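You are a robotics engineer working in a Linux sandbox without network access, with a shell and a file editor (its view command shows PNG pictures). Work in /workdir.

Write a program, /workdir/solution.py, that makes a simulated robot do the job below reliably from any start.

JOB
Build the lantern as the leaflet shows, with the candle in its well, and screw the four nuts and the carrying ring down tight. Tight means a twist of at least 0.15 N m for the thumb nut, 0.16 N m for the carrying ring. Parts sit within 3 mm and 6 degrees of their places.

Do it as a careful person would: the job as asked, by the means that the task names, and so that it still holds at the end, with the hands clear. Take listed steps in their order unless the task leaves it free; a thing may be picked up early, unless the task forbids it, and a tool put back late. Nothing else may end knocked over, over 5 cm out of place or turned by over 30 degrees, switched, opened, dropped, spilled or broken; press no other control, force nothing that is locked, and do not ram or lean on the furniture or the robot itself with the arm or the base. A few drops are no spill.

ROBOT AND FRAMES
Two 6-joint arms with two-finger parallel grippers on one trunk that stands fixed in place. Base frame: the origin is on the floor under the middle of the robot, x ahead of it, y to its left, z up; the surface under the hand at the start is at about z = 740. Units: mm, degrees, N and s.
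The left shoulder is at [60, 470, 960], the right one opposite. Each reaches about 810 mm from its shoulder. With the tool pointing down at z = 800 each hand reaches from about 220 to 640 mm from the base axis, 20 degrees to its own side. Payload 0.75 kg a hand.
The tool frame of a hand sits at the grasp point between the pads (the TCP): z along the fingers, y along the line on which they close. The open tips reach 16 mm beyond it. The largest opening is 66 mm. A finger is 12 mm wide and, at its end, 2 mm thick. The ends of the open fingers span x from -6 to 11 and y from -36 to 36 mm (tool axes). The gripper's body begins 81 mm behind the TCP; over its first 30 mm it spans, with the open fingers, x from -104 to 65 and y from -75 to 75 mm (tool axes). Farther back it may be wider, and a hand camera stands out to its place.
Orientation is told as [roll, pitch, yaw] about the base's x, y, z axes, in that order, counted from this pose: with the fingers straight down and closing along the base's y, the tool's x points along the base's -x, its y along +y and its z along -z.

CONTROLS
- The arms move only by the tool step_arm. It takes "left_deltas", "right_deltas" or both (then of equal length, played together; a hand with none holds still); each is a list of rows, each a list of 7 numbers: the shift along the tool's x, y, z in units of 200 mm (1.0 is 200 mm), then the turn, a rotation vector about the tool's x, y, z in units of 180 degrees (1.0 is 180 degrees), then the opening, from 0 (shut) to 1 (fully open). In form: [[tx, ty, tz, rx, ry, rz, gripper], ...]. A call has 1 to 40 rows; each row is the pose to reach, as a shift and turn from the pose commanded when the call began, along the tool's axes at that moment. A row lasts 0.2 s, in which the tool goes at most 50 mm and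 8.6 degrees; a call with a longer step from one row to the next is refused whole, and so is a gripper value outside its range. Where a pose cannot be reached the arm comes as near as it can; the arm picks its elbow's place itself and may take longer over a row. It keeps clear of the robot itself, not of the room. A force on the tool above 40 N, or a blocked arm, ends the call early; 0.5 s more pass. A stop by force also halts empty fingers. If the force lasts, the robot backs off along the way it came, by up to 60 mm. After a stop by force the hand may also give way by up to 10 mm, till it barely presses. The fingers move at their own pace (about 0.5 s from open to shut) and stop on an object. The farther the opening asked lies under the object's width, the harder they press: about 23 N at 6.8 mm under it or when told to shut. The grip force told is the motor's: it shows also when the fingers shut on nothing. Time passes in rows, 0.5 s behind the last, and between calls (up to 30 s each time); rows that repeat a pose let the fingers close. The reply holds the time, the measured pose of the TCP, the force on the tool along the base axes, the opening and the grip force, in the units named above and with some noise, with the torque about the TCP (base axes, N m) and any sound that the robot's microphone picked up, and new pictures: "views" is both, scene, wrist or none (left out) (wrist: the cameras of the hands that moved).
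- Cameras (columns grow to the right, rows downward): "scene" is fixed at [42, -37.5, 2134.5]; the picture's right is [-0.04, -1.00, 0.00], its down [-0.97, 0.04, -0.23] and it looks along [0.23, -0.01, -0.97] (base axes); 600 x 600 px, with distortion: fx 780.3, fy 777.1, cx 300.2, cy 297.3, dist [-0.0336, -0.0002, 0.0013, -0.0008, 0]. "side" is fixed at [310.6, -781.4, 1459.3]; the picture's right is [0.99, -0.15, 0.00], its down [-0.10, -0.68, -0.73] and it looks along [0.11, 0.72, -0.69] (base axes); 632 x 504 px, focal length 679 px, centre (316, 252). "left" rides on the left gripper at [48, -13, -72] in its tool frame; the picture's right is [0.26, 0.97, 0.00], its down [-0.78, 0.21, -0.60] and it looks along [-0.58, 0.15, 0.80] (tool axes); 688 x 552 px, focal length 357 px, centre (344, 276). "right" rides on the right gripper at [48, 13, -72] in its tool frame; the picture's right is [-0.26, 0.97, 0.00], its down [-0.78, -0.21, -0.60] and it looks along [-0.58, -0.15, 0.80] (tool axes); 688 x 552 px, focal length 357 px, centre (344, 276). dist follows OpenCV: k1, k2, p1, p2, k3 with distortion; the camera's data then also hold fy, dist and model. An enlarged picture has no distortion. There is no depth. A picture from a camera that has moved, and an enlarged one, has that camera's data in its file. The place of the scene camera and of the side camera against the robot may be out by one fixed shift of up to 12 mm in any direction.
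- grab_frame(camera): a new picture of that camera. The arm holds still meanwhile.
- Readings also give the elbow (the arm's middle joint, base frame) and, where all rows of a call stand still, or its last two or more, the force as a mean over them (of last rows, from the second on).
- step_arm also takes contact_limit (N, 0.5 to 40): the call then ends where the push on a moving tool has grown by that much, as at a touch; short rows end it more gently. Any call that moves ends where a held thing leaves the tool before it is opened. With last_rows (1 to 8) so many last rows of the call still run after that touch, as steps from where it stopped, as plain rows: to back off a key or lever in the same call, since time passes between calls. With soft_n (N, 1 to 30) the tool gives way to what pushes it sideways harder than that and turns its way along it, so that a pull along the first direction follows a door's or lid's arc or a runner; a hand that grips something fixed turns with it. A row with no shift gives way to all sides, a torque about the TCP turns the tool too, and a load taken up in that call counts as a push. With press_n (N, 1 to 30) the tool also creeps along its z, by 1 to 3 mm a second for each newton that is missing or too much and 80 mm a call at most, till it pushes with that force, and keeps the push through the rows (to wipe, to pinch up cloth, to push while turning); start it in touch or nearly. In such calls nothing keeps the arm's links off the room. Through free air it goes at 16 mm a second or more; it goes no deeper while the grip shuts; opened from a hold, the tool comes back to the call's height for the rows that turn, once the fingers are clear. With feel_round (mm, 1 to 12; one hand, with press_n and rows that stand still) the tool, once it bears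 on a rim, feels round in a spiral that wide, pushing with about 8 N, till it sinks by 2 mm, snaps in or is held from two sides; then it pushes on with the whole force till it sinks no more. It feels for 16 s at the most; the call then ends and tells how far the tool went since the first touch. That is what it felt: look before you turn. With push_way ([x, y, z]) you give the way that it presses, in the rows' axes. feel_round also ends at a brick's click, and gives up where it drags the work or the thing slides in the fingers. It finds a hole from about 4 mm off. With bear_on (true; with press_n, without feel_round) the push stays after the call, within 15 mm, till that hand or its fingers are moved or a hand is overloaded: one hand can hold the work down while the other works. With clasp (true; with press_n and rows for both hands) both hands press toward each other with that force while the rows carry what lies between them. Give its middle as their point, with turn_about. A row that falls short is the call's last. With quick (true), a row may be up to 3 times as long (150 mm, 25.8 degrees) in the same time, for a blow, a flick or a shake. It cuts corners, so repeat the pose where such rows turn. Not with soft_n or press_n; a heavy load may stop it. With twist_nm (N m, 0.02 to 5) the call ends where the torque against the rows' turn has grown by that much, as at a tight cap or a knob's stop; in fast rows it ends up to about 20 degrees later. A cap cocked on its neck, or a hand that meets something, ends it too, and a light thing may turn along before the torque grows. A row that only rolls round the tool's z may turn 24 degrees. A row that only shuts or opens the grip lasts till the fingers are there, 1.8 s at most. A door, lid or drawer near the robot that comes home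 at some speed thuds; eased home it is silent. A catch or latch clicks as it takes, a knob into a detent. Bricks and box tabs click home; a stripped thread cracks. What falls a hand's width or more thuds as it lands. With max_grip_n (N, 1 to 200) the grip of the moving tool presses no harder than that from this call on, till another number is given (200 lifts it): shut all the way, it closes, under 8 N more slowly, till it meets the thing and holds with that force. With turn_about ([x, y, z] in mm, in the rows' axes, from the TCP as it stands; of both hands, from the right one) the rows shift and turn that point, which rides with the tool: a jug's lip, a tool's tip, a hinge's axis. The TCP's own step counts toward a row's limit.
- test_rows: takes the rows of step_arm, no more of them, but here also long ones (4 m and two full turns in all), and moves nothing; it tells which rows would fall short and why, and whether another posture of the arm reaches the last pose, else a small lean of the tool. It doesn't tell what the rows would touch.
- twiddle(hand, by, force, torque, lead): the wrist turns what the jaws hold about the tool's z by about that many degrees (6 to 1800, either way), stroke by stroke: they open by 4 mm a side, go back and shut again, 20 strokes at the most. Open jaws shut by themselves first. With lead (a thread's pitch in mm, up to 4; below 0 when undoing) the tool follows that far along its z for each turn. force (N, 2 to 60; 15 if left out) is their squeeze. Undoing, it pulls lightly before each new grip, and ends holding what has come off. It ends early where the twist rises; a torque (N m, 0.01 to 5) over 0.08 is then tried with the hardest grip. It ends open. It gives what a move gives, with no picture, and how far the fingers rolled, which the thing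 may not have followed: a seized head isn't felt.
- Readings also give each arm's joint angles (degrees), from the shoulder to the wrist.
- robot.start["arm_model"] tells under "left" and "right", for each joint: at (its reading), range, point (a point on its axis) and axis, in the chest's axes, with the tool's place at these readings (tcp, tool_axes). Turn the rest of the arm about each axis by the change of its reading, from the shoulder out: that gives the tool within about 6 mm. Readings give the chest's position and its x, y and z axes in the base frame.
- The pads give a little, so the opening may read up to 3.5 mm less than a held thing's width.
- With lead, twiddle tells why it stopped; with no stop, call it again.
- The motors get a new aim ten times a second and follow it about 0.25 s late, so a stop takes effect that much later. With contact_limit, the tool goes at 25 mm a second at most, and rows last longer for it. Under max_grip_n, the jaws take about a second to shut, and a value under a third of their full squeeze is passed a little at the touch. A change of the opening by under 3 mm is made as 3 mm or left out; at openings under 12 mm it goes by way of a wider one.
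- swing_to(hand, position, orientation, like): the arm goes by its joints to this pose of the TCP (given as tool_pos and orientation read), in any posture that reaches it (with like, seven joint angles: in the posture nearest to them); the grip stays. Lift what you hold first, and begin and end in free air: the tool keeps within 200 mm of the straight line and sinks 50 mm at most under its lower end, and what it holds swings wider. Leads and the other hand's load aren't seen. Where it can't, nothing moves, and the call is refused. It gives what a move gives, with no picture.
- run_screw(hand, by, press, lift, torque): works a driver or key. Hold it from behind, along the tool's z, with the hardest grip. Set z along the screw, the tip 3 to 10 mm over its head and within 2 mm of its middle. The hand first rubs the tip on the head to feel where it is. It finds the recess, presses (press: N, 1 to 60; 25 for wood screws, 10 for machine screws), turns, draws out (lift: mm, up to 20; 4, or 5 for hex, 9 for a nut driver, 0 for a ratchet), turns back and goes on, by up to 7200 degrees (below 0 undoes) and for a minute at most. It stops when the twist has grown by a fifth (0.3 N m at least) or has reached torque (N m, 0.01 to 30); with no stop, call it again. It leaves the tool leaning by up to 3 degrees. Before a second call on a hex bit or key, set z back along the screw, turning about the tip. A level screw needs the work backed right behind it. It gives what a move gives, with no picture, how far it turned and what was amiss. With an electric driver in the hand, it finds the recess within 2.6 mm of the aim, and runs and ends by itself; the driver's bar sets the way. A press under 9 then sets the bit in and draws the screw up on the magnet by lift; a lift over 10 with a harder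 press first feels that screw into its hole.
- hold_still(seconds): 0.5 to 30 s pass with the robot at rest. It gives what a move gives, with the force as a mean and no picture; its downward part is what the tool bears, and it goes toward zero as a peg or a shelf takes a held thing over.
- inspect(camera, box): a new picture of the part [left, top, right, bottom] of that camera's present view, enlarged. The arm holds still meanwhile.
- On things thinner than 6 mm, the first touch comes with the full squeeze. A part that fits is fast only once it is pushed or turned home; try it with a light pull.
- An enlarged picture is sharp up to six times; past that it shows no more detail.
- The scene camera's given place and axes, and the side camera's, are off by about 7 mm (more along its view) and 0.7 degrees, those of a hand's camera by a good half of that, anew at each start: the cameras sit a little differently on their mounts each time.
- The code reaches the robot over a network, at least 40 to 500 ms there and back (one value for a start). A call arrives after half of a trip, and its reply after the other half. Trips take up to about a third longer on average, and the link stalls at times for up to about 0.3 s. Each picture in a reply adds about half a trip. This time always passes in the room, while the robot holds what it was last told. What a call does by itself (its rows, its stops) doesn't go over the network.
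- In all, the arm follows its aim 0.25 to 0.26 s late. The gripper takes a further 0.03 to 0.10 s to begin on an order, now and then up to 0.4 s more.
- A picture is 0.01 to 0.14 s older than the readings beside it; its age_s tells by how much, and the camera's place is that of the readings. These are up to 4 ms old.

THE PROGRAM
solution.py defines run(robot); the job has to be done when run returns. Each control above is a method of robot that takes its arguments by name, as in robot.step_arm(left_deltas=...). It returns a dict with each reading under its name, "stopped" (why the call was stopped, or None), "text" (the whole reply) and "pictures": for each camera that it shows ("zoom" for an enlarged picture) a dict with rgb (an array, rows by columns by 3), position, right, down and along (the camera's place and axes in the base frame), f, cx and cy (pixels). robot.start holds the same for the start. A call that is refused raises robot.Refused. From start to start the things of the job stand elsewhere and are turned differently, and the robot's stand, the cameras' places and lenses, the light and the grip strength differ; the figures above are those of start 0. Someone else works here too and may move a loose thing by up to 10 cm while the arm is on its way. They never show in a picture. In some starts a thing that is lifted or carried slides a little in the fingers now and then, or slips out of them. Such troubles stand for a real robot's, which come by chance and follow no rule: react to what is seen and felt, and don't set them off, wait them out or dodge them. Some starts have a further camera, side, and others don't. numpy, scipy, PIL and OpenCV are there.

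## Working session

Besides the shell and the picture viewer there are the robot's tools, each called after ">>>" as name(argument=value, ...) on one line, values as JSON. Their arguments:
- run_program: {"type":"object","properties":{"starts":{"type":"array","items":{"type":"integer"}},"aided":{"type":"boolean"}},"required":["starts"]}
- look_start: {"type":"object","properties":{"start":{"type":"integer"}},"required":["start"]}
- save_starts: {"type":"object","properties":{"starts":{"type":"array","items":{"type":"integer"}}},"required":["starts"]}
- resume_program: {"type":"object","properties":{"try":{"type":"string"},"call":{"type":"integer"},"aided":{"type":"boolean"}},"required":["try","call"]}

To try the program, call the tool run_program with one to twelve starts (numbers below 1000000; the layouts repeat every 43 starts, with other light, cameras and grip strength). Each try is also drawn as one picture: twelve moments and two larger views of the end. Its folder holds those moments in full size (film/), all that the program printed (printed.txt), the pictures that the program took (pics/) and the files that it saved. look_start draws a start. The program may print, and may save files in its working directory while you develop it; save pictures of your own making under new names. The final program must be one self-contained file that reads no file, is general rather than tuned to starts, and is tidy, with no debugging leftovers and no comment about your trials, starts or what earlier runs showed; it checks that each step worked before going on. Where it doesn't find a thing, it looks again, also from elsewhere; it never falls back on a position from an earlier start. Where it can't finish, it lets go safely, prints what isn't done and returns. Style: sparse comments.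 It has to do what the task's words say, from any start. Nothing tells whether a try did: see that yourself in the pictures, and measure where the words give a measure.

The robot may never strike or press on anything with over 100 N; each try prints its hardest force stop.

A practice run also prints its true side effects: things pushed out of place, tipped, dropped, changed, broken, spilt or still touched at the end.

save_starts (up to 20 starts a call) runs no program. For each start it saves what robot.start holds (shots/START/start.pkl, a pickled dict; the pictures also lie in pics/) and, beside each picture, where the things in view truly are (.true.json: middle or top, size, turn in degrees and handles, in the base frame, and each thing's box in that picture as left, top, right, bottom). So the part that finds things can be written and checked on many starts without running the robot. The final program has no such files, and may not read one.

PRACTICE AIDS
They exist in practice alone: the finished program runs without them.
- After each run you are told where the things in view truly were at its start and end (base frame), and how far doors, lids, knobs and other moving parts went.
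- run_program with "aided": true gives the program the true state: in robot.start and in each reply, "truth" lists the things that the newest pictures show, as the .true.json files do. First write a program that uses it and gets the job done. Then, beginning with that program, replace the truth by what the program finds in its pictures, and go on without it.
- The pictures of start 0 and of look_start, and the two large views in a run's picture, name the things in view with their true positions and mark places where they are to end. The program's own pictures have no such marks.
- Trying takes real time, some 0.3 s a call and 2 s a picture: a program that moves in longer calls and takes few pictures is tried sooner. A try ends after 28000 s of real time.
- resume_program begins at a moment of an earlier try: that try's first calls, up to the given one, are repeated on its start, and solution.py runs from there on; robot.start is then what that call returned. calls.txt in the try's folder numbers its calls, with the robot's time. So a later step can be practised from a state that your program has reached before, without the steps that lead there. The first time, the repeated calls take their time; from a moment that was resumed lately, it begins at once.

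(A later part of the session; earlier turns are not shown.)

```bash
cd /workdir; cat dev/src/45_find* dev/src/50_arm*
```

```text
# ---------------------------------------------------------------- finding things

# Bounds on log(green), log(red / blue) and log(red / green), all against the table's grey.
BROWN, WOOD = ((-1.6, 0.07, 0.05), (-0.42, 0.42, 0.25)), ((-0.5, 0.24, 0.06), (0.4, 0.65, 0.23))
WHITE, GREY = ((0.08, -0.16, -0.08), (1, 0.14, 0.06)), ((-0.55, -0.07, -0.04), (0.18, 0.08, 0.04))
COLOURS = {"base": BROWN, "roof": BROWN, "board": WOOD, "rack": WOOD, "leaflet": WHITE, "post": WHITE, "pane": WHITE,
           "candle": ((-0.25, 0.085, -0.02), (0.7, 0.27, 0.085)), "cowl": ((-2.5, 0.55, 0.36), (0.6, 1.7, 0.85)),
           "nut": ((-1.8, 0.68, 0.08), (0.9, 2.4, 0.35)), "ring": ((-4, -0.3, -0.15), (-0.58, 0.07, 0.05))}
AREA = ((150, -760), (800, 640))


def grid(lo, hi, step, z=TABLE):
    x, y = np.meshgrid(np.arange(lo[0], hi[0], step), np.arange(lo[1], hi[1], step), indexing="ij")
    return np.dstack([x, y, np.full(x.shape, z, float)])


def resting(kind, turn):
    R = rot(turn)
    return pose(-(SHAPES[kind].points @ R[2]).min() * Z, R)


def ways_to_rest(kind):
    """A part's stable poses on a table, the usual one first, each with the turn after which it looks the same."""
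    turns = {"base": [((0, 0, 0), 90)], "board": [((0, 0, 0), 90)], "rack": [((0, 0, 0), 180)],
             "roof": [((0, 0, 0), 90)], "pane": [((90, 0, 0), 180)],
             "post": [((0, 0, 0), 90), ((90, 0, 0), 180)], "ring": [((104, 0, 0), 360), ((0, 0, 0), 180)],
             "candle": [((0, 0, 0), 0), ((90, 0, 0), 360)], "cowl": [((0, 0, 0), 0), ((180, 0, 0), 0)],
             "nut": [((0, 0, 0), 0), ((180, 0, 0), 0), ((90, 0, 0), 180)]}
    return [(resting(kind, turn), period) for turn, period in turns[kind]]


def level(T, ways):
    """The stable pose that is nearest to T."""
    rest = max((r for r, _ in ways), key=lambda r: r[2, :3] @ T[2, :3])
    return pose((*T[:2, 3], TABLE + rest[2, 3]), rot((0, 0, yaw_of(T @ inv(rest)))) @ rest[:3, :3])


class Sight:
    """A picture with its camera, and what of the table it shows."""

    def __init__(self, world, view, camera, enlarge=None):
        self.world, self.view, self.camera, self.enlarge = world, view, camera, enlarge
        P = grid((250, -400), (650, 400), 8).reshape(-1, 3)
        colours = view.lookup(view.soft, self.pixels(P[self.shows(P)]))
        colours = colours if len(colours) > 200 else view.soft[::4, ::4].reshape(-1, 3)
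        plain = (colours[:, 1] > 75) & (np.ptp(colours, axis=1) < 0.18 * colours[:, 1])
        grey = np.median(colours[plain] if plain.any() else colours, 0)
        r, g, b = np.log((view.soft + 2) / (grey + 2)).transpose(2, 0, 1)
        self.tones = np.dstack([g, r - b, r - g])

    def pixels(self, P):
        return self.view.pixels(apply(inv(self.camera.T), P))

    def shows(self, P, but=()):
        return self.world.unhidden(self.view, apply(inv(self.camera.T), P), self.world.screens(self.camera, but))

    def mask(self, bounds):
        return ((self.tones > bounds[0]) & (self.tones < bounds[1])).all(2).astype(np.float32)

    def unexplained(self, kind):
        """Where the kind's colour shows and no known thing of that colour accounts for it."""
        mask = self.mask(COLOURS[kind])
        known = [(T, s) for b in self.world.bodies if COLOURS[b.kind] == COLOURS[kind] for T, s in b.solids()]
        known += [(T, s) for arm in self.world.arms.values() for T, s in arm.solids()] + [(np.eye(4), PLATFORM)]
        for T, solid in known:
            P = apply(inv(self.camera.T) @ T, solid.points)
            if P[:, 2].min() > 5:
                outline = cv2.convexHull(np.clip(self.view.pixels(P), -5000, 5000).astype(np.int32))
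                cv2.fillConvexPoly(mask, outline, 0)
        return mask

    def blobs(self, kind, ways, area=AREA):
        """Poses on the table at which a part would cover its colour, with the table round it; the best first."""
        view, shape = self.view, SHAPES[kind]
        own, table = self.unexplained(kind), self.mask(GREY)
        solids = shape.solids if kind == "ring" else shape.solids[:1]
        size = 2 * max(s.radius for s in solids)
        inner = np.vstack([s.middle + 0.8 * (s.skin(size / 7) - s.middle) for s in solids])
        inner = inner[rng.permutation(len(inner))[:70]]
        hull, middle = np.vstack([s.points for s in solids]), shape.middle
        places = grid(*area, np.clip(size / 16, 2.5, 16)).reshape(-1, 3)
        places = places[apply(inv(self.camera.T), places)[:, 2] > 30]
        places = places[view.inside(self.pixels(places), -view.w / 4)]
        if not len(places):
            return []
        scale = view.f[0] / np.median(norm(places - self.camera.p))
        near = cv2.blur(own, (max(3, int(size * scale * 0.7)),) * 2)
        outward = np.array([heading(a)[:2] for a in range(0, 360, 24)])
        found = []
        for rest, period in ways:
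            at = places[view.lookup(near, self.pixels(places + apply(rest, middle)[2] * Z)) > 0.12]
            for yaw in np.arange(-period / 2, period / 2, 10) if period else [0]:
                T = flat(0, 0, 0, yaw) @ shifted(rest, -apply(rest, middle) * (1, 1, 0))
                uv = self.pixels(at[:, None] + apply(T, inner))
                seen = view.inside(uv, 0)
                score = (view.lookup(own, uv) * seen).sum(1) / np.maximum(seen.sum(1), 0.7 * len(inner))
                best = np.argsort(-score)[:400]
                uv = self.pixels(at[best, None] + apply(T, hull))
                corners = np.take_along_axis(uv, (uv @ outward.T).argmax(1)[..., None], 1)
                uv = corners + (1.5 + 3 * scale) * outward
                score = score[best] * (0.45 + 0.55 * view.lookup(table, uv).mean(1)) - 0.5 * view.lookup(own, uv).mean(1)
                found += [(s, at[k], T) for s, k in zip(score, best) if s > 0.2]
        picked = []
        for score, place, T in sorted(found, key=lambda f: -f[0]):
            if len(picked) < 8 and all(norm(place - other) > 0.6 * size for _, other, _ in picked):
                picked.append((score, place, T))
        return [(score, shifted(T, place)) for score, place, T in picked]

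    def close_up(self, bodies):
        """An enlarged picture of the bodies, if the camera is far from them."""
        if self.enlarge is None:
            return self.view
        uv = self.pixels(np.vstack([apply(b.T, b.shape.points) for b in bodies]))
        half = int(np.clip(np.ptp(uv, axis=0).max() / 2 + 14, 55, 220))
        u, v = np.clip((uv.min(0) + uv.max(0)) / 2, half, (self.view.w - half, self.view.h - half)).astype(int).tolist()
        return self.enlarge([u - half, v - half, u + half, v + half])

    def confirms(self, body, least=0.6, near=None):
        group = body.load()
        return self.world.measure(self.close_up(group), self.camera, group, least, noise=ROUGH_NOISE, near=near).good

    def finds_in(self, body, seats):
        """Looks for a lost body in some seats or slots."""
        for seat in seats:
            body.put(seat.local @ flat(0, 0, 4 * seat.thread), seat.parent, (0.7, 0.7, 2.5, 0.7, 0.7, 2))
            body.found = True
            if self.confirms(body, 0.7):
                return True
        body.forget()
        return False

    def track(self, body):
        """Finds a body that was pushed away, with all that stands on it, by its edges."""
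        start, trials = body.T, []
        for shift in grid((-90, -90), (91, 91), 45, 0).reshape(-1, 3):
            body.rest(shifted(start, shift), 40, 20)
            fit = self.world.fit(self.view, self.camera, body.load(), ROUGH_NOISE, (20, 12))
            trials.append((fit.hits / (fit.count + 15), body.T @ twist(fit.x)))
        body.rest(level(max(trials, key=lambda t: t[0])[1], ways_to_rest(body.kind)), 20, 10)
        if not self.confirms(body, near=(4, 4)):
            body.rest(start, 6, 4)

    def discover(self, body, ways, area=AREA):
        """Looks for a body that is not yet found, by its colour first and then by its edges."""
        trials, group = [], body.load()
        for score, T in self.blobs(body.kind, ways, area):
            body.rest(T, 40, 30)
            if self.shows(apply(T, body.shape.points), group + self.world.parts["pane"]).mean() > 0.3:
                fit = self.world.fit(self.view, self.camera, group, ROUGH_NOISE, (6, 6))
                trials.append((score + fit.hits / (fit.count + 10), T @ twist(fit.x) if fit.share > 0.5 else T))
        for score, T in sorted(trials, key=lambda t: -t[0])[:3]:
            body.rest(level(T, ways), 40, 30)
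            if score > 0.7 and self.confirms(body, near=(5, 8)):
                return True
        body.forget()
        return False

    def table_front(self):
        """How near to the robot the table is seen to come."""
        nearest = min(apply(b.T, b.shape.points)[:, 0].min() for b in self.world.bodies)
        P = grid((150, -380), (nearest + 8, 380), 3)[::-1]
        seen = self.shows(P.reshape(-1, 3)).reshape(P.shape[:2])
        tone = self.view.lookup(self.tones[..., 0], self.pixels(P))
        for k in range(2, len(P) - 2):
            both = seen[k - 2:k + 3].all(0)
            if both.sum() < 30 or np.median(np.ptp(tone[k - 2:k + 3, both], axis=0)) > 0.06:
                return min(P[k, 0, 0], nearest)
        return min(170, nearest)

    def find_leaflet(self):
        """It stands behind the parts and faces the robot."""
        leaflet, white = self.world.one("leaflet"), self.mask(WHITE)
        places = np.array([b.p for b in self.world.bodies])
        inner = leaflet.shape.middle + 0.95 * (leaflet.shape.solids[0].skin(25) - leaflet.shape.middle)
        trials = []
        for x in (20, 90, 160):
            for y in (-100, 0, 100, 200):
                leaflet.rest(flat(places[:, 0].max() + x, self.world.one("base").p[1] + y, TABLE), 200, 15)
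                fit = self.world.fit(self.view, self.camera, [leaflet], near=(40, 9))
                T = leaflet.T @ twist(fit.x)
                trials.append((fit.hits / (fit.count + 15) + 0.5 * self.view.lookup(white, self.pixels(apply(T, inner))).mean(), T))
        score, T = max(trials, key=lambda t: t[0])
        leaflet.rest(flat(*T[:2, 3], TABLE, yaw_of(T)), 4, 1)
        if score < 0.6:
            leaflet.forget()
        return leaflet.found


# ---------------------------------------------------------------- the arms

FRICTION = np.array([0.15, 0.65, 0.3, 0.15, 0.2, 0.2])
STIFFNESS = np.array([43, 265, 227, 78, 37, 10.4])
LOWEST = np.array([-150, -95, 25, -110, 12, -165])
HIGHEST = np.array([150, 66, 170, 110, 121, 165])
PARKED = np.array([-70.0, -35, 110, 0, 95, -50])
FLEX = np.array([0.3, 0.3, 0.3, 0.06, 0.06, 0.06])


def between(A, B, t):
    return pose(A[:3, 3] + t * (B[:3, 3] - A[:3, 3]), A[:3, :3] @ rot(t * rotvec(inv(A) @ B)))


def strides(arms, a, b):
    """The aims that lead from a to b in rows that are short enough."""
    x = np.array([untwist(inv(forward(arm.hand, p)) @ forward(arm.hand, q)) for arm, p, q in zip(arms, a, b)])
    ends = np.linspace(a, b, 2 + int(max(norm(x[:, :3]).max() / 46, norm(x[:, 3:]).max() / 8)))
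    return [b] if len(ends) == 2 else [aim for p, q in zip(ends, ends[1:]) for aim in strides(arms, p, q)]


def play(paths, free=True, **options):
    """Takes arms along paths of joint readings, leading each joint by its friction. Returns why they stopped, if so."""
    arms = list(paths)
    count = max(map(len, paths.values()))
    todo = [np.array([paths[arm][min(k, len(paths[arm]) - 1)] for arm in arms]) for k in range(count)]
    while todo:
        start = before = np.array([arm.q for arm in arms])
        aims = [np.array([arm.aim for arm in arms])]
        lead = aims[0] - start
        while todo and len(aims) < 36:
            lead = np.clip(lead + 4 * (todo[0] - before), -FRICTION, FRICTION)
            before = todo.pop(0)
            aims += strides(arms, aims[-1], before + lead)
        if len(aims) > 41:
            todo.insert(0, before)
        aims = np.array(aims[1:41])
        rows = {arm.hand + "_deltas": arm.rows(aims[:, k]) for k, arm in enumerate(arms)}
        reply = arms[0].robot.step_arm(**rows, **options)
        for k, arm in enumerate(arms):
            arm.read(reply)
            arm.aim = arm.q.copy() if reply["stopped"] else aims[-1, k]
            if free and not reply["stopped"]:
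                lag = arm.aim - arm.q
                stuck = lag - np.clip(lag, -1.3 * FRICTION, 1.3 * FRICTION)
                arm.aim = arm.aim - np.where(abs(arm.q - start[k]) > 0.15, 0.7 * (lag - lead[k]), stuck)
        if reply["stopped"]:
            return reply["stopped"]
    return None


class Arm:
    def __init__(self, robot, world, hand):
        self.robot, self.world, self.hand = robot, world, hand
        read = self.read_pose(robot.start)
        self.mount = inv(read) @ View(robot.start["pictures"][hand]).told
        self.joints = Joints(world, hand, inverse(hand, read))
        self.wrist = Frame(world, np.eye(4), self.joints, (1.2, 1.2, 0.7, 0.3, 0.3, 0.3))
        self.tool = Frame(world, np.eye(4), self.wrist, FLEX)
        self.camera = Frame(world, self.mount, self.tool, (2.8, 2.8, 4.9, 0.25, 0.25, 0.25))
        self.aim = self.q.copy()
        self.read(robot.start)
        self.opening, self.width, self.view = MAX_GAP, 0.0, None
        world.arms[hand] = self

    @property
    def q(self):
        return self.joints.q

    @property
    def T(self):
        return self.tool.T

    @property
    def held(self):
        return next((b for b in self.world.bodies if b.parent is self.tool), None)

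    @property
    def parked(self):
        return abs(self.q - PARKED).max() < 8

    @property
    def gripping(self):
        return self.opening == 0 and max(self.width - 4.5, 0.6) < self.gap < self.width + 2.5

    def read_pose(self, reply):
        turn = Rotation.from_euler("xyz", reply[self.hand + "_orientation"], degrees=True)
        return pose(reply[self.hand + "_tool_pos"], turn.as_matrix() @ TOOL_DOWN)

    def read(self, reply):
        self.gap = reply[self.hand + "_finger_gap"]
        self.force = np.array(reply.get(self.hand + "_mean force", reply[self.hand + "_contact_force"]))
        self.torque = reply[self.hand + "_moment"][2]
        self.arrive(self.read_pose(reply), np.delete(reply[self.hand + "_joint angles"], 2))
        return reply

    def arrive(self, read, near):
        q = inverse(self.hand, read, near)
        keep, at = np.exp(-norm(q - self.q) / 40), self.tool.at
        self.world.P[at] *= keep
        self.world.P[:, at] *= keep
        self.tool.loosen(FLEX * np.sqrt(1 - keep ** 2))
        self.tool.local = twist(keep * untwist(self.tool.local))
        self.joints.q = q
        self.joints.correct(0)

    def picture(self):
        self.view = View(self.robot.grab_frame(camera=self.hand)["pictures"][self.hand])
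        self.arrive(self.view.told @ inv(self.mount), self.q)
        return self.view

    def sight_fingers(self, view):
        """Fixes the camera's place on the hand by the fingertips in its picture."""
        H = self.tool.jacobian_in(self.camera)
        cov = H @ self.world.P @ H.T + FIT_NOISE
        edges = self.world.edges(view, [(fingertips_shape(self.gap), np.eye(4))], [])
        fit = match(view, inv(self.camera.local), edges, cov, cov)
        if fit.share > 0.7:
            self.world.absorb(H, cov, fit.x, fit.info)
        return fit.share > 0.7

    def fingers(self, T):
        return [(T @ pose(side * self.gap / 2 * Y), solid) for side, solid in FINGERS.items()]

    def solids(self, q=None):
        q = self.q if q is None else q
        T, points, limbs = self.pose_at(q), chain(self.hand, q + self.joints.offsets)[2], []
        for a, b in (points[1:3], points[2:4]):
            z = unit(b - a)
            y = unit(np.cross(Z, z))
            limbs.append((pose(a, np.array([np.cross(y, z), y, z]).T), LIMB))
        return self.fingers(T) + [(T, s) for s in PALM + [LENS]] + limbs

    def skin(self, q=None):
        return np.vstack([apply(T, solid.skin(20)) for T, solid in self.solids(q)])

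    def solve(self, T):
        """The readings at which the tool truly has the pose T."""
        nominal = shifted(inv(self.joints.parent.T) @ T @ inv(self.wrist.local @ self.tool.local), shoulder(self.hand))
        return inverse(self.hand, nominal) - self.joints.offsets

    def pose_at(self, q):
        flange = shifted(forward(self.hand, q + self.joints.offsets), -shoulder(self.hand))
        return self.joints.parent.T @ flange @ self.wrist.local @ self.tool.local

    def strain(self, T):
        """How awkward each of the poses T is; infinite where the arm cannot take it."""
        q = self.solve(T)
        cost = ((np.maximum(60 - q[..., 2], 0) / 20) ** 2 + (q[..., 3] / 70) ** 2 + ((180 - lean_of(T)) / 28) ** 2
                + (np.maximum(35 - q[..., 4], 0) / 15) ** 2 + (np.maximum(abs(q[..., 5]) - 110, 0) / 35) ** 2)
        return np.where(((q > LOWEST) & (q < HIGHEST)).all(-1), cost, np.inf)

    def play(self, path, **options):
        return play({self: path}, **options)

    def rows(self, aims):
        back = inv(forward(self.hand, self.aim))
        return [[*map(float, untwist(back @ forward(self.hand, q)) / (200, 200, 200, 180, 180, 180)),
                 self.opening / MAX_GAP] for q in aims]

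    def line(self, T, step=30.0, start=None):
        A = self.T if start is None else start
        x = untwist(inv(A) @ T)
        n = int(max(1, np.ceil(norm(x[:3]) / step), np.ceil(norm(x[3:]) / min(6, step))))
        return [self.solve(between(A, T, (k + 1) / n)) for k in range(n)]

    def curve(self, corners, step=38.0):
        """Rows along straight pieces in joint space, eased at both ends."""
        qs = np.vstack([np.linspace(a, b, 25)[1:] for a, b in zip([self.q] + corners, corners)])
        qs = np.vstack([self.q, qs])
        poses = [forward(self.hand, q) for q in qs]
        steps = np.array([untwist(inv(A) @ B) for A, B in zip(poses, poses[1:])])
        effort = np.max([norm(steps[:, :3]) / step, norm(steps[:, 3:]) / 7.2, abs(np.diff(qs, axis=0)).max(1) / 14], 0)
        effort = np.r_[0, np.cumsum(effort + 1e-9)]
        pace = np.ones(int(np.ceil(effort[-1])) + 1)
        pace[[0, -1]] = 0.5
        marks = np.cumsum(pace) / pace.sum() * effort[-1]
        return list(np.array([np.interp(marks, effort, q) for q in qs.T]).T)

    def move(self, T, step=30.0, **options):
        path = self.line(T, step)
        return self.play(path + path[-1:], **options)

    def settle(self, T, point=(0, 0, 0), within=0.6, tries=6):
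        """Corrects until a point of the tool is within so many mm of where it lies with the tool at T."""
        for _ in range(tries):
            miss = apply(T, point) - apply(self.T, point)
            if norm(miss * (1, 1, 0.6)) < within and norm(rotvec(inv(self.T) @ T)) < 0.3 + within / 2:
                return True
            if self.move(T):
                break
        return False

    def sway(self, T, point, press, reach, turn=(0, 0), rows=12, lead_in=()):
        """Bears down from T with a force that grows from press[0] to press[1], while a point of the tool
        sways by reach in all directions, rocks by turn[0] and twists by turn[1]."""
        q, at = self.solve(T), apply(T, point)
        _, axes, pivots = chain(self.hand, q + self.joints.offsets)
        J = np.cross(axes, at - pivots) / 1000
        give = np.degrees(J / STIFFNESS[:, None])
        soft = give[:, :2] * np.array([1, 0, 0, 1, 1, 1])[:, None]
        soft = soft @ np.linalg.inv(1000 * np.radians(J[:, :2].T @ soft))
        sink = -give[:, 2] + 0.5 * soft @ (1000 * np.radians(J[:, :2].T @ give[:, 2]))
        spin = np.array([self.solve(turned(T, axis, at)) - q for axis in (X, Y, Z)]).T
        path, phase = list(lead_in), rng.uniform(0, 360)
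        for k in range(1, rows + 1):
            force, size = (np.interp(k, (1, rows), x) for x in (press, reach))
            side = np.sin(k * np.pi / 3) * heading(phase + 11 * k)
            angles = turn[0] * np.cross(side, Z) + turn[1] * np.sin(k * np.pi / 4) * Z
            path.append(q + force * sink + soft @ (size * side[:2]) + spin @ angles)
        return self.play(path + path[-1:], free=False)

    def roll(self, angle, step, **options):
        """Turns the wrist alone; a positive angle tightens."""
        ends = np.linspace(0, angle * SIDE[self.hand], int(abs(angle) / step) + 2)[1:]
        aims = self.aim + np.outer(np.r_[ends, ends[-1]], np.arange(6) == 5)
        reply = self.read(self.robot.step_arm(**{self.hand + "_deltas": self.rows(aims)}, **options))
        self.aim = self.q.copy() if reply["stopped"] else aims[-1]
        return reply["stopped"]

    def bear(self, force):
        """Bears straight down on what the hand holds with about this force."""
        _, axes, pivots = chain(self.hand, self.q + self.joints.offsets)
        levers = np.cross(axes, apply(self.T, PAD) - pivots)[:, 2] / 1000
        self.play([self.q - force * np.degrees(levers / STIFFNESS)], free=False)

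    def twist_felt(self):
        return np.mean([self.read(self.robot.hold_still(seconds=0.5))[self.hand + "_moment"][2] for _ in range(4)])

    def shut(self, width):
        self.width = width
        self.grip(0)

    def rise(self, height):
        self.move(self.pose_at(raised(self, self.T, self.T[2, 3] + height)), step=15)

    def grip(self, opening):
        self.opening = opening
        self.read(self.robot.step_arm(**{self.hand + "_deltas": self.rows([self.aim] * 2)}))
```

```bash
cd /workdir; cat dev/src/60_plan* dev/src/70_hands*
```

```text
# ---------------------------------------------------------------- planning

FINGER_SKIN = {side: solid.skin(5) for side, solid in FINGERS.items()}
PALM_SKIN = np.vstack([solid.skin(14) for solid in PALM + [LENS]])
LANTERN = np.vstack([Solid(box((-72, -72, 0), (72, 72, 158))).skin(4), Solid(prism(28, 150, 210)).skin(4)])


def hand_points(gap):
    return np.vstack([P + side * gap / 2 * Y for side, P in FINGER_SKIN.items()] + [PALM_SKIN])


class Relief:
    """The heights of all that stands on the table, widened by a margin."""
    CELL, ORIGIN, SIZE = 2.0, np.array([-300, -1100]), (700, 1100)

    def __init__(self, world, but=(), site=None, walls=np.zeros((0, 3))):
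        P = [apply(b.T, b.shape.skin) for b in world.bodies if b not in but and b.parent not in world.tools]
        P = np.vstack(P + [walls + 1000 * Z] + ([] if site is None else [apply(site, LANTERN)]))
        self.plain, self.widened, self.known = np.full(self.SIZE, TABLE, np.float32), {}, {}
        (x0, x1), (y0, y1) = self.cells(PLATFORM.points[[0, -1]])
        self.plain[x0:x1, y0:y1] = PLATFORM.points[-1, 2]
        np.maximum.at(self.plain, self.cells(P), P[:, 2])

    def cells(self, P):
        at = np.clip((P[..., :2] - self.ORIGIN) / self.CELL, 0, np.array(self.SIZE) - 1).astype(int)
        return at[..., 0], at[..., 1]

    def height(self, P, margin):
        if margin not in self.widened:
            size = 2 * int(round(margin / self.CELL)) + 1
            self.widened[margin] = cv2.dilate(self.plain, cv2.getStructuringElement(cv2.MORPH_ELLIPSE, (size, size)))
        return self.widened[margin][self.cells(P)]

    def room(self, P, margin):
        return (P[..., 2] - self.height(P, margin)).min(-1)

    def crowding(self, T, gap, least=4):
        """How tight it is for a hand at T; infinite with less than the least margin."""
        key = (gap, least, *np.rint(T[:3] * (100, 100, 100, 2)).ravel())
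            P = apply(T, hand_points(gap))
            P[-len(PALM_SKIN):, 2] -= 4
            steps = ((least, np.inf), (8, 2.7), (16, 0.7))
            self.known[key] = next((cost for margin, cost in steps if self.room(P, margin) < 0.2), 0)


class Grasps:
    """Ways to hold a part: the tool's pose in its frame to take it, and once the pads have squared it."""

    def __init__(self, width, yaws, tilts, spots, skews=(0,), clearance=9, deeper=0):
        self.width, self.opening = width, min(width + 2 * clearance, MAX_GAP)
        taken, held, costs = [], [], []
        for spot, cost in spots:
            spot = spot if np.ndim(spot) == 2 else pose(spot)
            for yaw in yaws:
                for tilt in tilts:
                    for skew_by in skews:
                        G = pose(R=rot(tilt * Y) @ TOOL_DOWN) @ pose(deeper * Z - PAD)
                        taken.append(spot @ flat(0, 0, 0, yaw + skew_by) @ G)
                        held.append(spot @ flat(0, 0, 0, yaw) @ G)
                        costs.append(cost + abs(skew_by))
        self.taken, self.held, self.costs = map(np.array, (taken, held, costs))


def both_ways(*tilts):
    return [0] + [sign * t for t in tilts for sign in (1, -1)]


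def hoop_spots():
    """Where the hoop of a lying ring can be pinched."""
    rest = ways_to_rest("ring")[0][0]
    for angle in range(-100, 101, 25):
        out = rot(angle * Y) @ Z
        x, y, z = apply(rest, 28.7 * Z + 15 * out)
        across = rest[:3, :3] @ out
        for height in (3.6, 5.2, 7):
            yield inv(rest) @ flat(x, y, height, np.degrees(np.arctan2(-across[0], across[1]))), 3 + abs(height - z + 1) / 2


ROUND, SQUARE = range(0, 360, 15), range(0, 360, 90)
STEEP, FLAT = both_ways(12, 22, 31, 39, 46), both_ways(45, 55, 65, 78, 90, 106)[1:]
GRASPS = {
    "post": Grasps(22, SQUARE, STEEP, [((0, 0, 62), 0), ((0, 0, 78), 0.5), ((0, 0, 95), 1.5), ((0, 0, 106), 3)]),
    "pane": Grasps(3, (0, 180), STEEP + [55, -55], [((0, 0, 78), 0), ((0, 0, 92), 0.4), ((0, 0, 102), 1)]
                   + [((x, 0, 102), 5) for x in (-22, 22)], (0, 8, -8, 15, -15), 11),
    "candle": Grasps(44, ROUND, STEEP, [((0, 0, 42), 0), ((0, 0, 51), 0.7)], clearance=8),
    "roof": Grasps(34, SQUARE, STEEP, [((0, 0, 27), 0), ((0, 0, 33), 1)]),
    "cowl": Grasps(54, ROUND, STEEP, [((0, 0, 3.6), 0), ((0, 0, 5.2), 0.3), ((0, 0, 7.5), 1.5)]),
    "nut": Grasps(20.5, ROUND, STEEP, [((0, 0, 7), 0), ((0, 0, 9), 1)]),
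    "ring": Grasps(24, (0, 180), STEEP, [((0, 0, 5), 0), ((0, 0, 7), 0.5)]),
    "base": Grasps(5.5, ROUND, STEEP, [((0, 0, 128), 0)], clearance=11),
}
ROLLED = [side + roll for side in (90, 270) for roll in both_ways(11, 22, 33)]
LYING_GRASPS = {
    "post": [Grasps(22, (90, 270), FLAT, [((0, 0, 75), 0), ((0, 0, 100), 1)], deeper=3)],
    "candle": [Grasps(44, ROUND, FLAT, [((0, 0, 40), 0)], clearance=8, deeper=8)],
    "ring": [Grasps(24, ROLLED, FLAT + [122, -122, 138, -138], [((0, 0, 6), 0)], clearance=12, deeper=4.5),
             Grasps(6, (0, 180), STEEP, hoop_spots(), clearance=6.5)],
}


class Move:
    """One way to take a part to a pose."""

    def __init__(self, cost, arm, grasps, k, target):
        self.cost, self.arm, self.target = cost, arm, target
        self.taken, self.held, self.width, self.opening = grasps.taken[k], grasps.held[k], grasps.width, grasps.opening


def grasps_for(body, T):
    return [GRASPS[body.kind]] if lean_of(T) < 30 else LYING_GRASPS.get(body.kind, [])


def standoff(body, T, tool):
    """How far above its grasp the hand is clear of a body at T."""
    return max(30.0, apply(T, body.shape.points)[:, 2].max() + 14 - apply(tool, TIP * Z)[..., 2])


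def upright(arm, points):
    """Poses of a hand that points straight down, with its pads at the points and its wrist not rolled."""
    out = unit((points - shoulder(arm.hand)) * (1, 1, 0))
    T = np.zeros(out.shape[:-1] + (4, 4))
    T[..., :3, 0], T[..., :3, 1], T[..., :3, 2], T[..., :3, 3], T[..., 3, 3] = -out, np.cross(Z, out), -Z, points + PAD[2] * Z, 1
    return T


def move_costs(arm, grasps, T, targets, rise, watched):
    """How awkward each grasp is for each target. A watched move is better with the camera looking down."""
    picks = T @ grasps.taken
    costs = grasps.costs + arm.strain(picks) + 0.3 * arm.strain(shifted(picks, 50 * Z)) + 8 * abs(picks[:, 2, 1])
    ks = np.flatnonzero(np.isfinite(costs) & (abs(picks[:, 2, 1]) < 0.2) & (lean_of(picks) > 120))
    puts = targets[None] @ grasps.held[ks, None]
    table = np.full((len(picks), len(targets)), np.inf)
    table[ks] = (costs[ks, None] + 0.5 * (arm.strain(puts) + arm.strain(shifted(puts, rise * Z)))
                 + abs(arm.solve(puts)[..., 5] - arm.solve(picks[ks])[:, None, 5]) / 150
                 + watched * (np.maximum(-puts[..., 2, 0] - 0.15, 0) / 0.13) ** 2)
    return table


def plan_move(arms, body, T, targets, rise, before, after, watched=False):
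    """The best way to take a body from T to one of the targets, arriving from rise mm above it."""
    best, limit = None, 45
    for grasps in grasps_for(body, T)[:1 if watched else 2]:
        costs = np.array([move_costs(arm, grasps, T, np.array(targets), rise, watched) + 0.5 * (arm.q[0] < -30)
                          for arm in arms])
        for a, k, j in zip(*np.unravel_index(np.argsort(costs, axis=None), costs.shape)):
            if costs[a, k, j] >= limit:
                break
            cost = costs[a, k, j] + before.crowding(T @ grasps.taken[k], grasps.opening)
            if cost < limit:
                cost += after.crowding(targets[j] @ grasps.held[k], grasps.width + 8, 8 if body.kind == "candle" else 4)
            if cost < limit:
                best, limit = Move(cost, arms[a], grasps, k, targets[j]), cost
    return best


def least_costs(arms, body, targets, rise):
    """For each target, how awkward the best watched move of a body is, whatever stands about."""
    return np.min([np.full(len(targets), 25)] + [move_costs(arm, grasps, body.T, np.array(targets), rise, True).min(0)
                                                 for arm in arms for grasps in grasps_for(body, body.T)[:1]], 0)


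def plan_carry(arms, base, site, relief):
    """How both hands can take the base by two opposite rods: the poses it goes through and each hand's grasp."""
    grasps, outline, best = GRASPS["base"], base.shape.solids[0].skin(8), (np.inf, None, None)
    hand = hand_points(grasps.opening)[::4]
    for turn in wrap(yaw_of(site) - yaw_of(base.T), 90) + np.array([0, 90, -90]):
        for late in (0, 0.8, 0.4):
            ts = np.linspace(0, 1, 16)
            way = np.array([flat(*base.p + t * (site[:3, 3] - base.p), yaw_of(base.T) + turn * np.clip((t - late) / (1 - late), 0, 1))
                            for t in ts])
            lift = 16 + max(relief.height(apply(T, outline), 8).max() for T in way) - TABLE
            for a, b in CORNERS:
                cost, holds = abs(turn) / 30 + late + (lift / 20) ** 2, []
                for arm, rod in zip(arms, (flat(50 * a, 50 * b, 0), flat(-50 * a, -50 * b, 0))):
                    G = rod @ grasps.held
                    apart = ((hand @ G[:, :3, :3].transpose(0, 2, 1) + G[:, None, :3, 3]) @ unit(rod[:3, 3])).min(1)
                    costs = sum(arm.strain(shifted(T @ G, lift * Z)) for T in way[::5]) / 2 + np.maximum(45 - apart, 0) / 5
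                    costs[apart < 25] = np.inf
                    k = next((k for k in np.argsort(costs)[:20]
                              if all(np.isfinite(relief.crowding(T @ G[k], grasps.opening)) for T in way[::15])), None)
                    cost += np.inf if k is None else costs[k]
                    holds.append(G[k])
                if cost < best[0]:
                    best = cost, [way[0], *shifted(way, lift * Z), way[-1]], holds
    return best


def raised(arm, T, z):
    """Joint angles for T lifted to z, drawn in toward the shoulder where that is out of reach."""
    T = shifted(T, max(z - T[2, 3], 0) * Z)
    w = apply(T, -HAND * Z) - shoulder(arm.hand)
    spare = np.sqrt(max(597 ** 2 - w[2] ** 2, 1)) - norm(w[:2])
    return np.clip(arm.solve(shifted(T, min(spare, 0) * unit(w * (1, 1, 0)))), LOWEST, HIGHEST)


def route(arm, q, relief, floor=0):
    """The corners of a way to the joint angles q that clears the table's things."""
    load = [apply(b.local, b.shape.hull) for b in arm.world.bodies if b.parent is arm.tool]
    P = np.vstack([hand_points(max(arm.gap, arm.opening))[::3]] + load)

    def room(q):
        return relief.room(apply(arm.pose_at(q), P), 16)

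    start, end = arm.T, arm.pose_at(q)
    best = None
    for z in range(int(max(min(start[2, 3], end[2, 3]), floor)), 1240, 25):
        tops = [raised(arm, T, z) if T[2, 3] < z else at for T, at in ((start, arm.q), (end, q))]
        count = int(max(norm(start[:3, 3] - end[:3, 3]) / 18, abs(tops[0] - tops[1]).max() / 7)) + 2
        least = min(room(at) for at in np.linspace(*tops, count))
        if best is None or least > best[0]:
            best = least, z
        if least > (12 if count < 5 else 24):
            break
    up, down = ([raised(arm, T, z) for z in np.arange(best[1], T[2, 3] + 5, -45)] for T in (start, end))
    return up[::-1] + down + [q]


# ---------------------------------------------------------------- seeing and handling

BIG = ("base", "rack", "board", "roof")
SMALL = ("candle", "cowl", "nut", "ring")


class Moved(Trouble):
    """A part is not where it was planned to be taken."""


class Hands:
    """Looking, travelling, taking and letting go."""

    def __init__(self, robot):
        self.robot, self.world = robot, World()
        self.arms = [Arm(robot, self.world, hand) for hand in SIDE]
        self.base = self.world.one("base")
        self.cameras = {name: Frame(self.world, View(picture).told, None, (7, 7, 12, 0.7, 0.7, 0.7))
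                        for name, picture in robot.start["pictures"].items() if name not in SIDE}
        self.front, self.places = 170.0, None

    def sight(self, name):
        def enlarge(box):
            return View(self.robot.inspect(camera=name, box=box)["pictures"]["zoom"])
        return Sight(self.world, View(self.robot.grab_frame(camera=name)["pictures"][name]), self.cameras[name], enlarge)

    def look(self, arm, *wanted, wary=True):
        """Corrects the estimate by a picture of the hand's camera. Returns the bodies that were seen."""
        world, view, camera, seen = self.world, arm.picture(), arm.camera, []
        marks = [b for b in world.bodies if b.kind in BIG and b.parent is None]
        apart = [b for b in wanted if b not in marks]
        if max(np.sqrt(np.diag(b.doubt_in(camera))[:3]).max() for b in marks[:2]) > 6:
            world.measure(view, camera, [b for mark in marks for b in mark.load()], noise=ROUGH_NOISE, least=0.45)
        for body in sorted(marks, key=lambda b: b in wanted):
            group = [b for b in body.load() if b.kind != "pane" and not any(map(b.under, apart))]
            if world.measure(view, camera, group if body is self.base else [body], wary=wary and body in wanted).good:
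                seen.append(body)
        for body in apart:
            edge_on = body.kind == "pane" and abs(unit(camera.p - body.middle) @ body.T[:3, 1]) < 0.3
            group = [b for b in body.load() if b is body or b not in apart]
            if world.measure(view, camera, group, 0.5, wary and body is apart[-1],
                             noise=EDGE_ON_NOISE if edge_on else FIT_NOISE).good:
                seen.append(body)
        return seen

    def eyes(self, arm, body):
        """This hand and one that stands by, the one that sees the body better first."""
        eyes = [arm] + [other for other in self.arms if other is not arm and not other.parked]
        return eyes[::-1] if body.kind == "pane" else eyes

    def sees(self, arm, body):
        seen = False
        for eye in self.eyes(arm, body):
            seen |= body in self.look(eye, body, wary=not seen)
        return seen

    def stand_by(self, arm, point, facing=None):
        """Brings the free hand to where it sees a point from the side, clear of the working arm."""
        other = next(other for other in self.arms if other is not arm)
        self.park(other)
        relief, lens = Relief(self.world, walls=arm.skin()), other.camera.local
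        ray, options = lens[:3, :3] @ unit((0, -0.25, 1)), []
        for toward in range(0, 360, 12):
            for tilt in (22, 32, 42):
                R = rot(toward * Z) @ rot(-tilt * Y) @ TOOL_DOWN
                askew = 0 if facing is None else 1 - abs(R @ ray @ facing)
                options += [(12 * askew ** 2 + far / 60, pose(point - R @ (lens[:3, 3] + far * ray), R))
                            for far in (230, 270, 310, 360) if askew < 0.6]
        costs, poses = map(np.array, zip(*options))
        costs = costs + 0.5 * other.strain(poses)
        for q in other.solve(poses[np.argsort(costs)[:np.isfinite(costs).sum()]]):
            if relief.room(other.skin(q), 40) > 25:
                path = other.curve(route(other, q, Relief(self.world), 1050))
                if all(relief.room(other.skin(at), 30) > 10 for at in path):
                    return other.play(path + path[-1:])

    def park(self, *arms):
        arms = [arm for arm in arms if not arm.parked]
        if arms:
            relief = Relief(self.world) if self.world.bodies else None
            play({arm: arm.curve(route(arm, PARKED, relief, 1050) if relief else [raised(arm, arm.T, 1060), PARKED])
                  for arm in arms})

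    def travel(self, arm, T, alone=True):
        if alone:
            self.park(*(other for other in self.arms if other is not arm))
        floor = 1050 if arm.q[0] < -30 else 0
        path = arm.curve(route(arm, arm.solve(T), Relief(self.world), floor))
        if arm.play(path + path[-1:]):
            raise Trouble("the arm was stopped on its way")

    def vantage(self, arm, point, distance=290, roll=0, lowest=1000):
        """A pose from which the hand's camera shows a point above the fingers."""
        toward = np.degrees(np.arctan2(*(point - shoulder(arm.hand))[1::-1]))
        ray = arm.camera.local[:3, :3] @ unit((0, -0.3, 1))
        poses = []
        for yaw in range(-150, 151, 30):
            for tilt in range(-15, 50, 15):
                R = rot(tilt * np.cross(-Z, heading(toward))) @ rot((0, 0, toward + yaw)) @ TOOL_DOWN
                poses += [(abs(yaw - roll) / 25 + abs(far - distance) / 40,
                           pose(point - R @ (arm.camera.local[:3, 3] + far * ray), R))
                          for far in range(distance - 40, distance + 200, 40)]
        costs, poses = map(np.array, zip(*poses))
        costs = costs + arm.strain(poses) + np.where(poses[:, 2, 3] < lowest, np.inf, 0)
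        return poses[costs.argmin()] if np.isfinite(costs.min()) else None

    def nearest_arm(self, point):
        return min(self.arms, key=lambda arm: norm(point - shoulder(arm.hand)))

    def calibrate(self, arm):
        """Learns how the arm's readings are out, from views of the parts with the wrist in several postures."""
        marks = [b for b in self.world.bodies if b.kind in BIG]
        point = (self.base.p + min(marks, key=lambda b: norm(b.p - shoulder(arm.hand))).p) / 2
        for roll in (-90, 0, 90):
            self.travel(arm, self.vantage(arm, point, 330, roll))
            arm.sight_fingers(arm.picture())
            self.look(arm)

    def discover(self, sight, bodies, any_way=False):
        world, given_up = self.world, set()
        for body in bodies:
            if not body.found and body.kind not in given_up:
                ways = ways_to_rest(body.kind)[:None if any_way or body.tumbled else 1]
                seats = [s for s in world.slots.get(body.kind, []) + world.seats.get(body.kind, [])
                         if self.places is not None and s.empty]
                if not (sight.discover(body, ways) or sight.finds_in(body, seats)):
                    given_up.add(body.kind)
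        return all(body.found for body in bodies)

    def search(self, bodies):
        """Looks for lost things with the fixed cameras, and then with the hands from many places."""
        if all(body.found for body in bodies):
            return
        self.park(*self.arms)
        if any(self.discover(self.sight(name), bodies) for name in self.cameras):
            return
        points = grid((240, -520), (660, 460), 190).reshape(-1, 3)
        lost = next(body for body in bodies if not body.found)
        points = sorted(points, key=lambda point: norm(point - lost.p))
        for roll in (0, 120):
            for point in sorted(points[:6], key=lambda p: p[1]) + sorted(points[6:], key=lambda p: p[1]):
                arm = self.nearest_arm(point)
                T = self.vantage(arm, point, roll=roll)
                if T is not None:
                    self.travel(arm, T)
                    if self.base.found:
                        self.look(arm)
                    if self.discover(Sight(self.world, arm.picture(), arm.camera), bodies, any_way=roll > 0):
                        return
        raise Trouble(f"the {next(body.kind for body in bodies if not body.found)} was not found")

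    def map_table(self):
        """The places between the parts, and in front of them, where something may be set down."""
        P = np.vstack([apply(b.T, b.shape.points) for b in self.world.bodies if b.kind != "leaflet"])[:, :2]
        P = np.vstack([P, P * (0, 1)])
        planes = ConvexHull(P).equations
        places = grid((max(self.front + 35, 225), AREA[0][1]), AREA[1], 12).reshape(-1, 3)
        self.places = places[(places[:, :2] @ planes[:, :2].T + planes[:, 2]).max(1) < -20]

    def read_grooves(self, post, view, camera):
        """Turns a post's estimate to where its grooves fit best. Tells whether that changed it."""
        others = [post.local @ flat(0, 0, 0, yaw) for yaw in (90, 180, 270)]
        changed = self.world.prefer(view, camera, post, others, 1.5, ROUGH_NOISE)
        if changed:
            post.put(post.local, post.parent, (1, 1, 0.3, 0.2, 0.2, 1.5))
        return changed

    def set_down(self, arm, body, target):
        """Stands a held body on the table."""
        self.travel(arm, shifted(target, 25 * Z) @ inv(body.local))
        self.check_hold(arm, body)
        body.slacken(2)
        self.look(arm, body)
        T = target @ inv(body.local)
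        arm.move(shifted(T, 3 * Z), step=10)
        arm.sway(T, PAD, (1, 2), (0, 0), rows=2, lead_in=arm.line(T, 2))
        self.let_go(arm, body, arm.width + 14)
        body.rest(level(body.T, ways_to_rest(body.kind)), 3, 4)
        self.confirm(arm, body)

    def approach(self, arm, body, T, alone=True):
        """Brings a hand to T, over a body, and makes sure that the body is still there."""
        before = body.T
        self.travel(arm, T, alone)
        body.nudge(1.5, 1.5)
        self.confirm(arm, body)
        if body.kind == "post":
            self.read_grooves(body, arm.view, arm.camera)
        if norm(body.p - before[:3, 3]) > 12 or norm(rotvec(inv(before) @ body.T)) > 12:
            raise Moved(f"the {body.kind} has moved")

    def reach_for(self, move, body):
        goal = body.T @ move.taken
        move.arm.opening = move.opening
        self.approach(move.arm, body, shifted(goal, standoff(body, body.T, goal) * Z))

    def confirm(self, arm, body):
        """Makes sure that a body is at or near its estimate."""
        if not self.sees(arm, body):
            body.forget()
            self.discover(Sight(self.world, arm.view, arm.camera), [body])
            raise Moved(f"the {body.kind} is not where it was")
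        body.tumbled = False

    def close_on(self, move, body):
        arm, goal = move.arm, body.T @ move.taken
        arm.move(shifted(goal, 4 * Z), step=18)
        arm.move(goal, step=3)
        arm.settle(goal, PAD, 1.5, 2)
        arm.shut(move.width)
        if not arm.gripping:
            body.nudge(5, 5)
            raise Trouble(f"the {body.kind} was not grasped")
        local = inv(arm.T) @ body.T
        at, squeezed = apply(local @ move.held, PAD), local[:3, :3] @ move.held[:3, 1]
        local = shifted(turned(local, np.degrees(np.cross(squeezed, Y)), at), -at[1] * Y)
        body.put(local, arm.tool, np.zeros(6))
        body.slacken(1.5)
        body.tumbled = True

    def lift(self, arm, body):
        arm.move(shifted(arm.T, (34 if body.kind in ("pane", "post") else 22) * Z), step=15)
        self.check_hold(arm, body)

    @staticmethod
    def check_hold(arm, body):
        if not arm.gripping:
            raise Trouble(f"the {body.kind} is not in the fingers")

    def let_go(self, arm, body, opening):
        """Eases off, opens and draws the hand up."""
        arm.play([arm.q], free=False)
        body.attach(None)
        arm.grip(min(opening, MAX_GAP))
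        arm.move(shifted(arm.T, standoff(body, body.T, arm.T) * Z), step=15)
```

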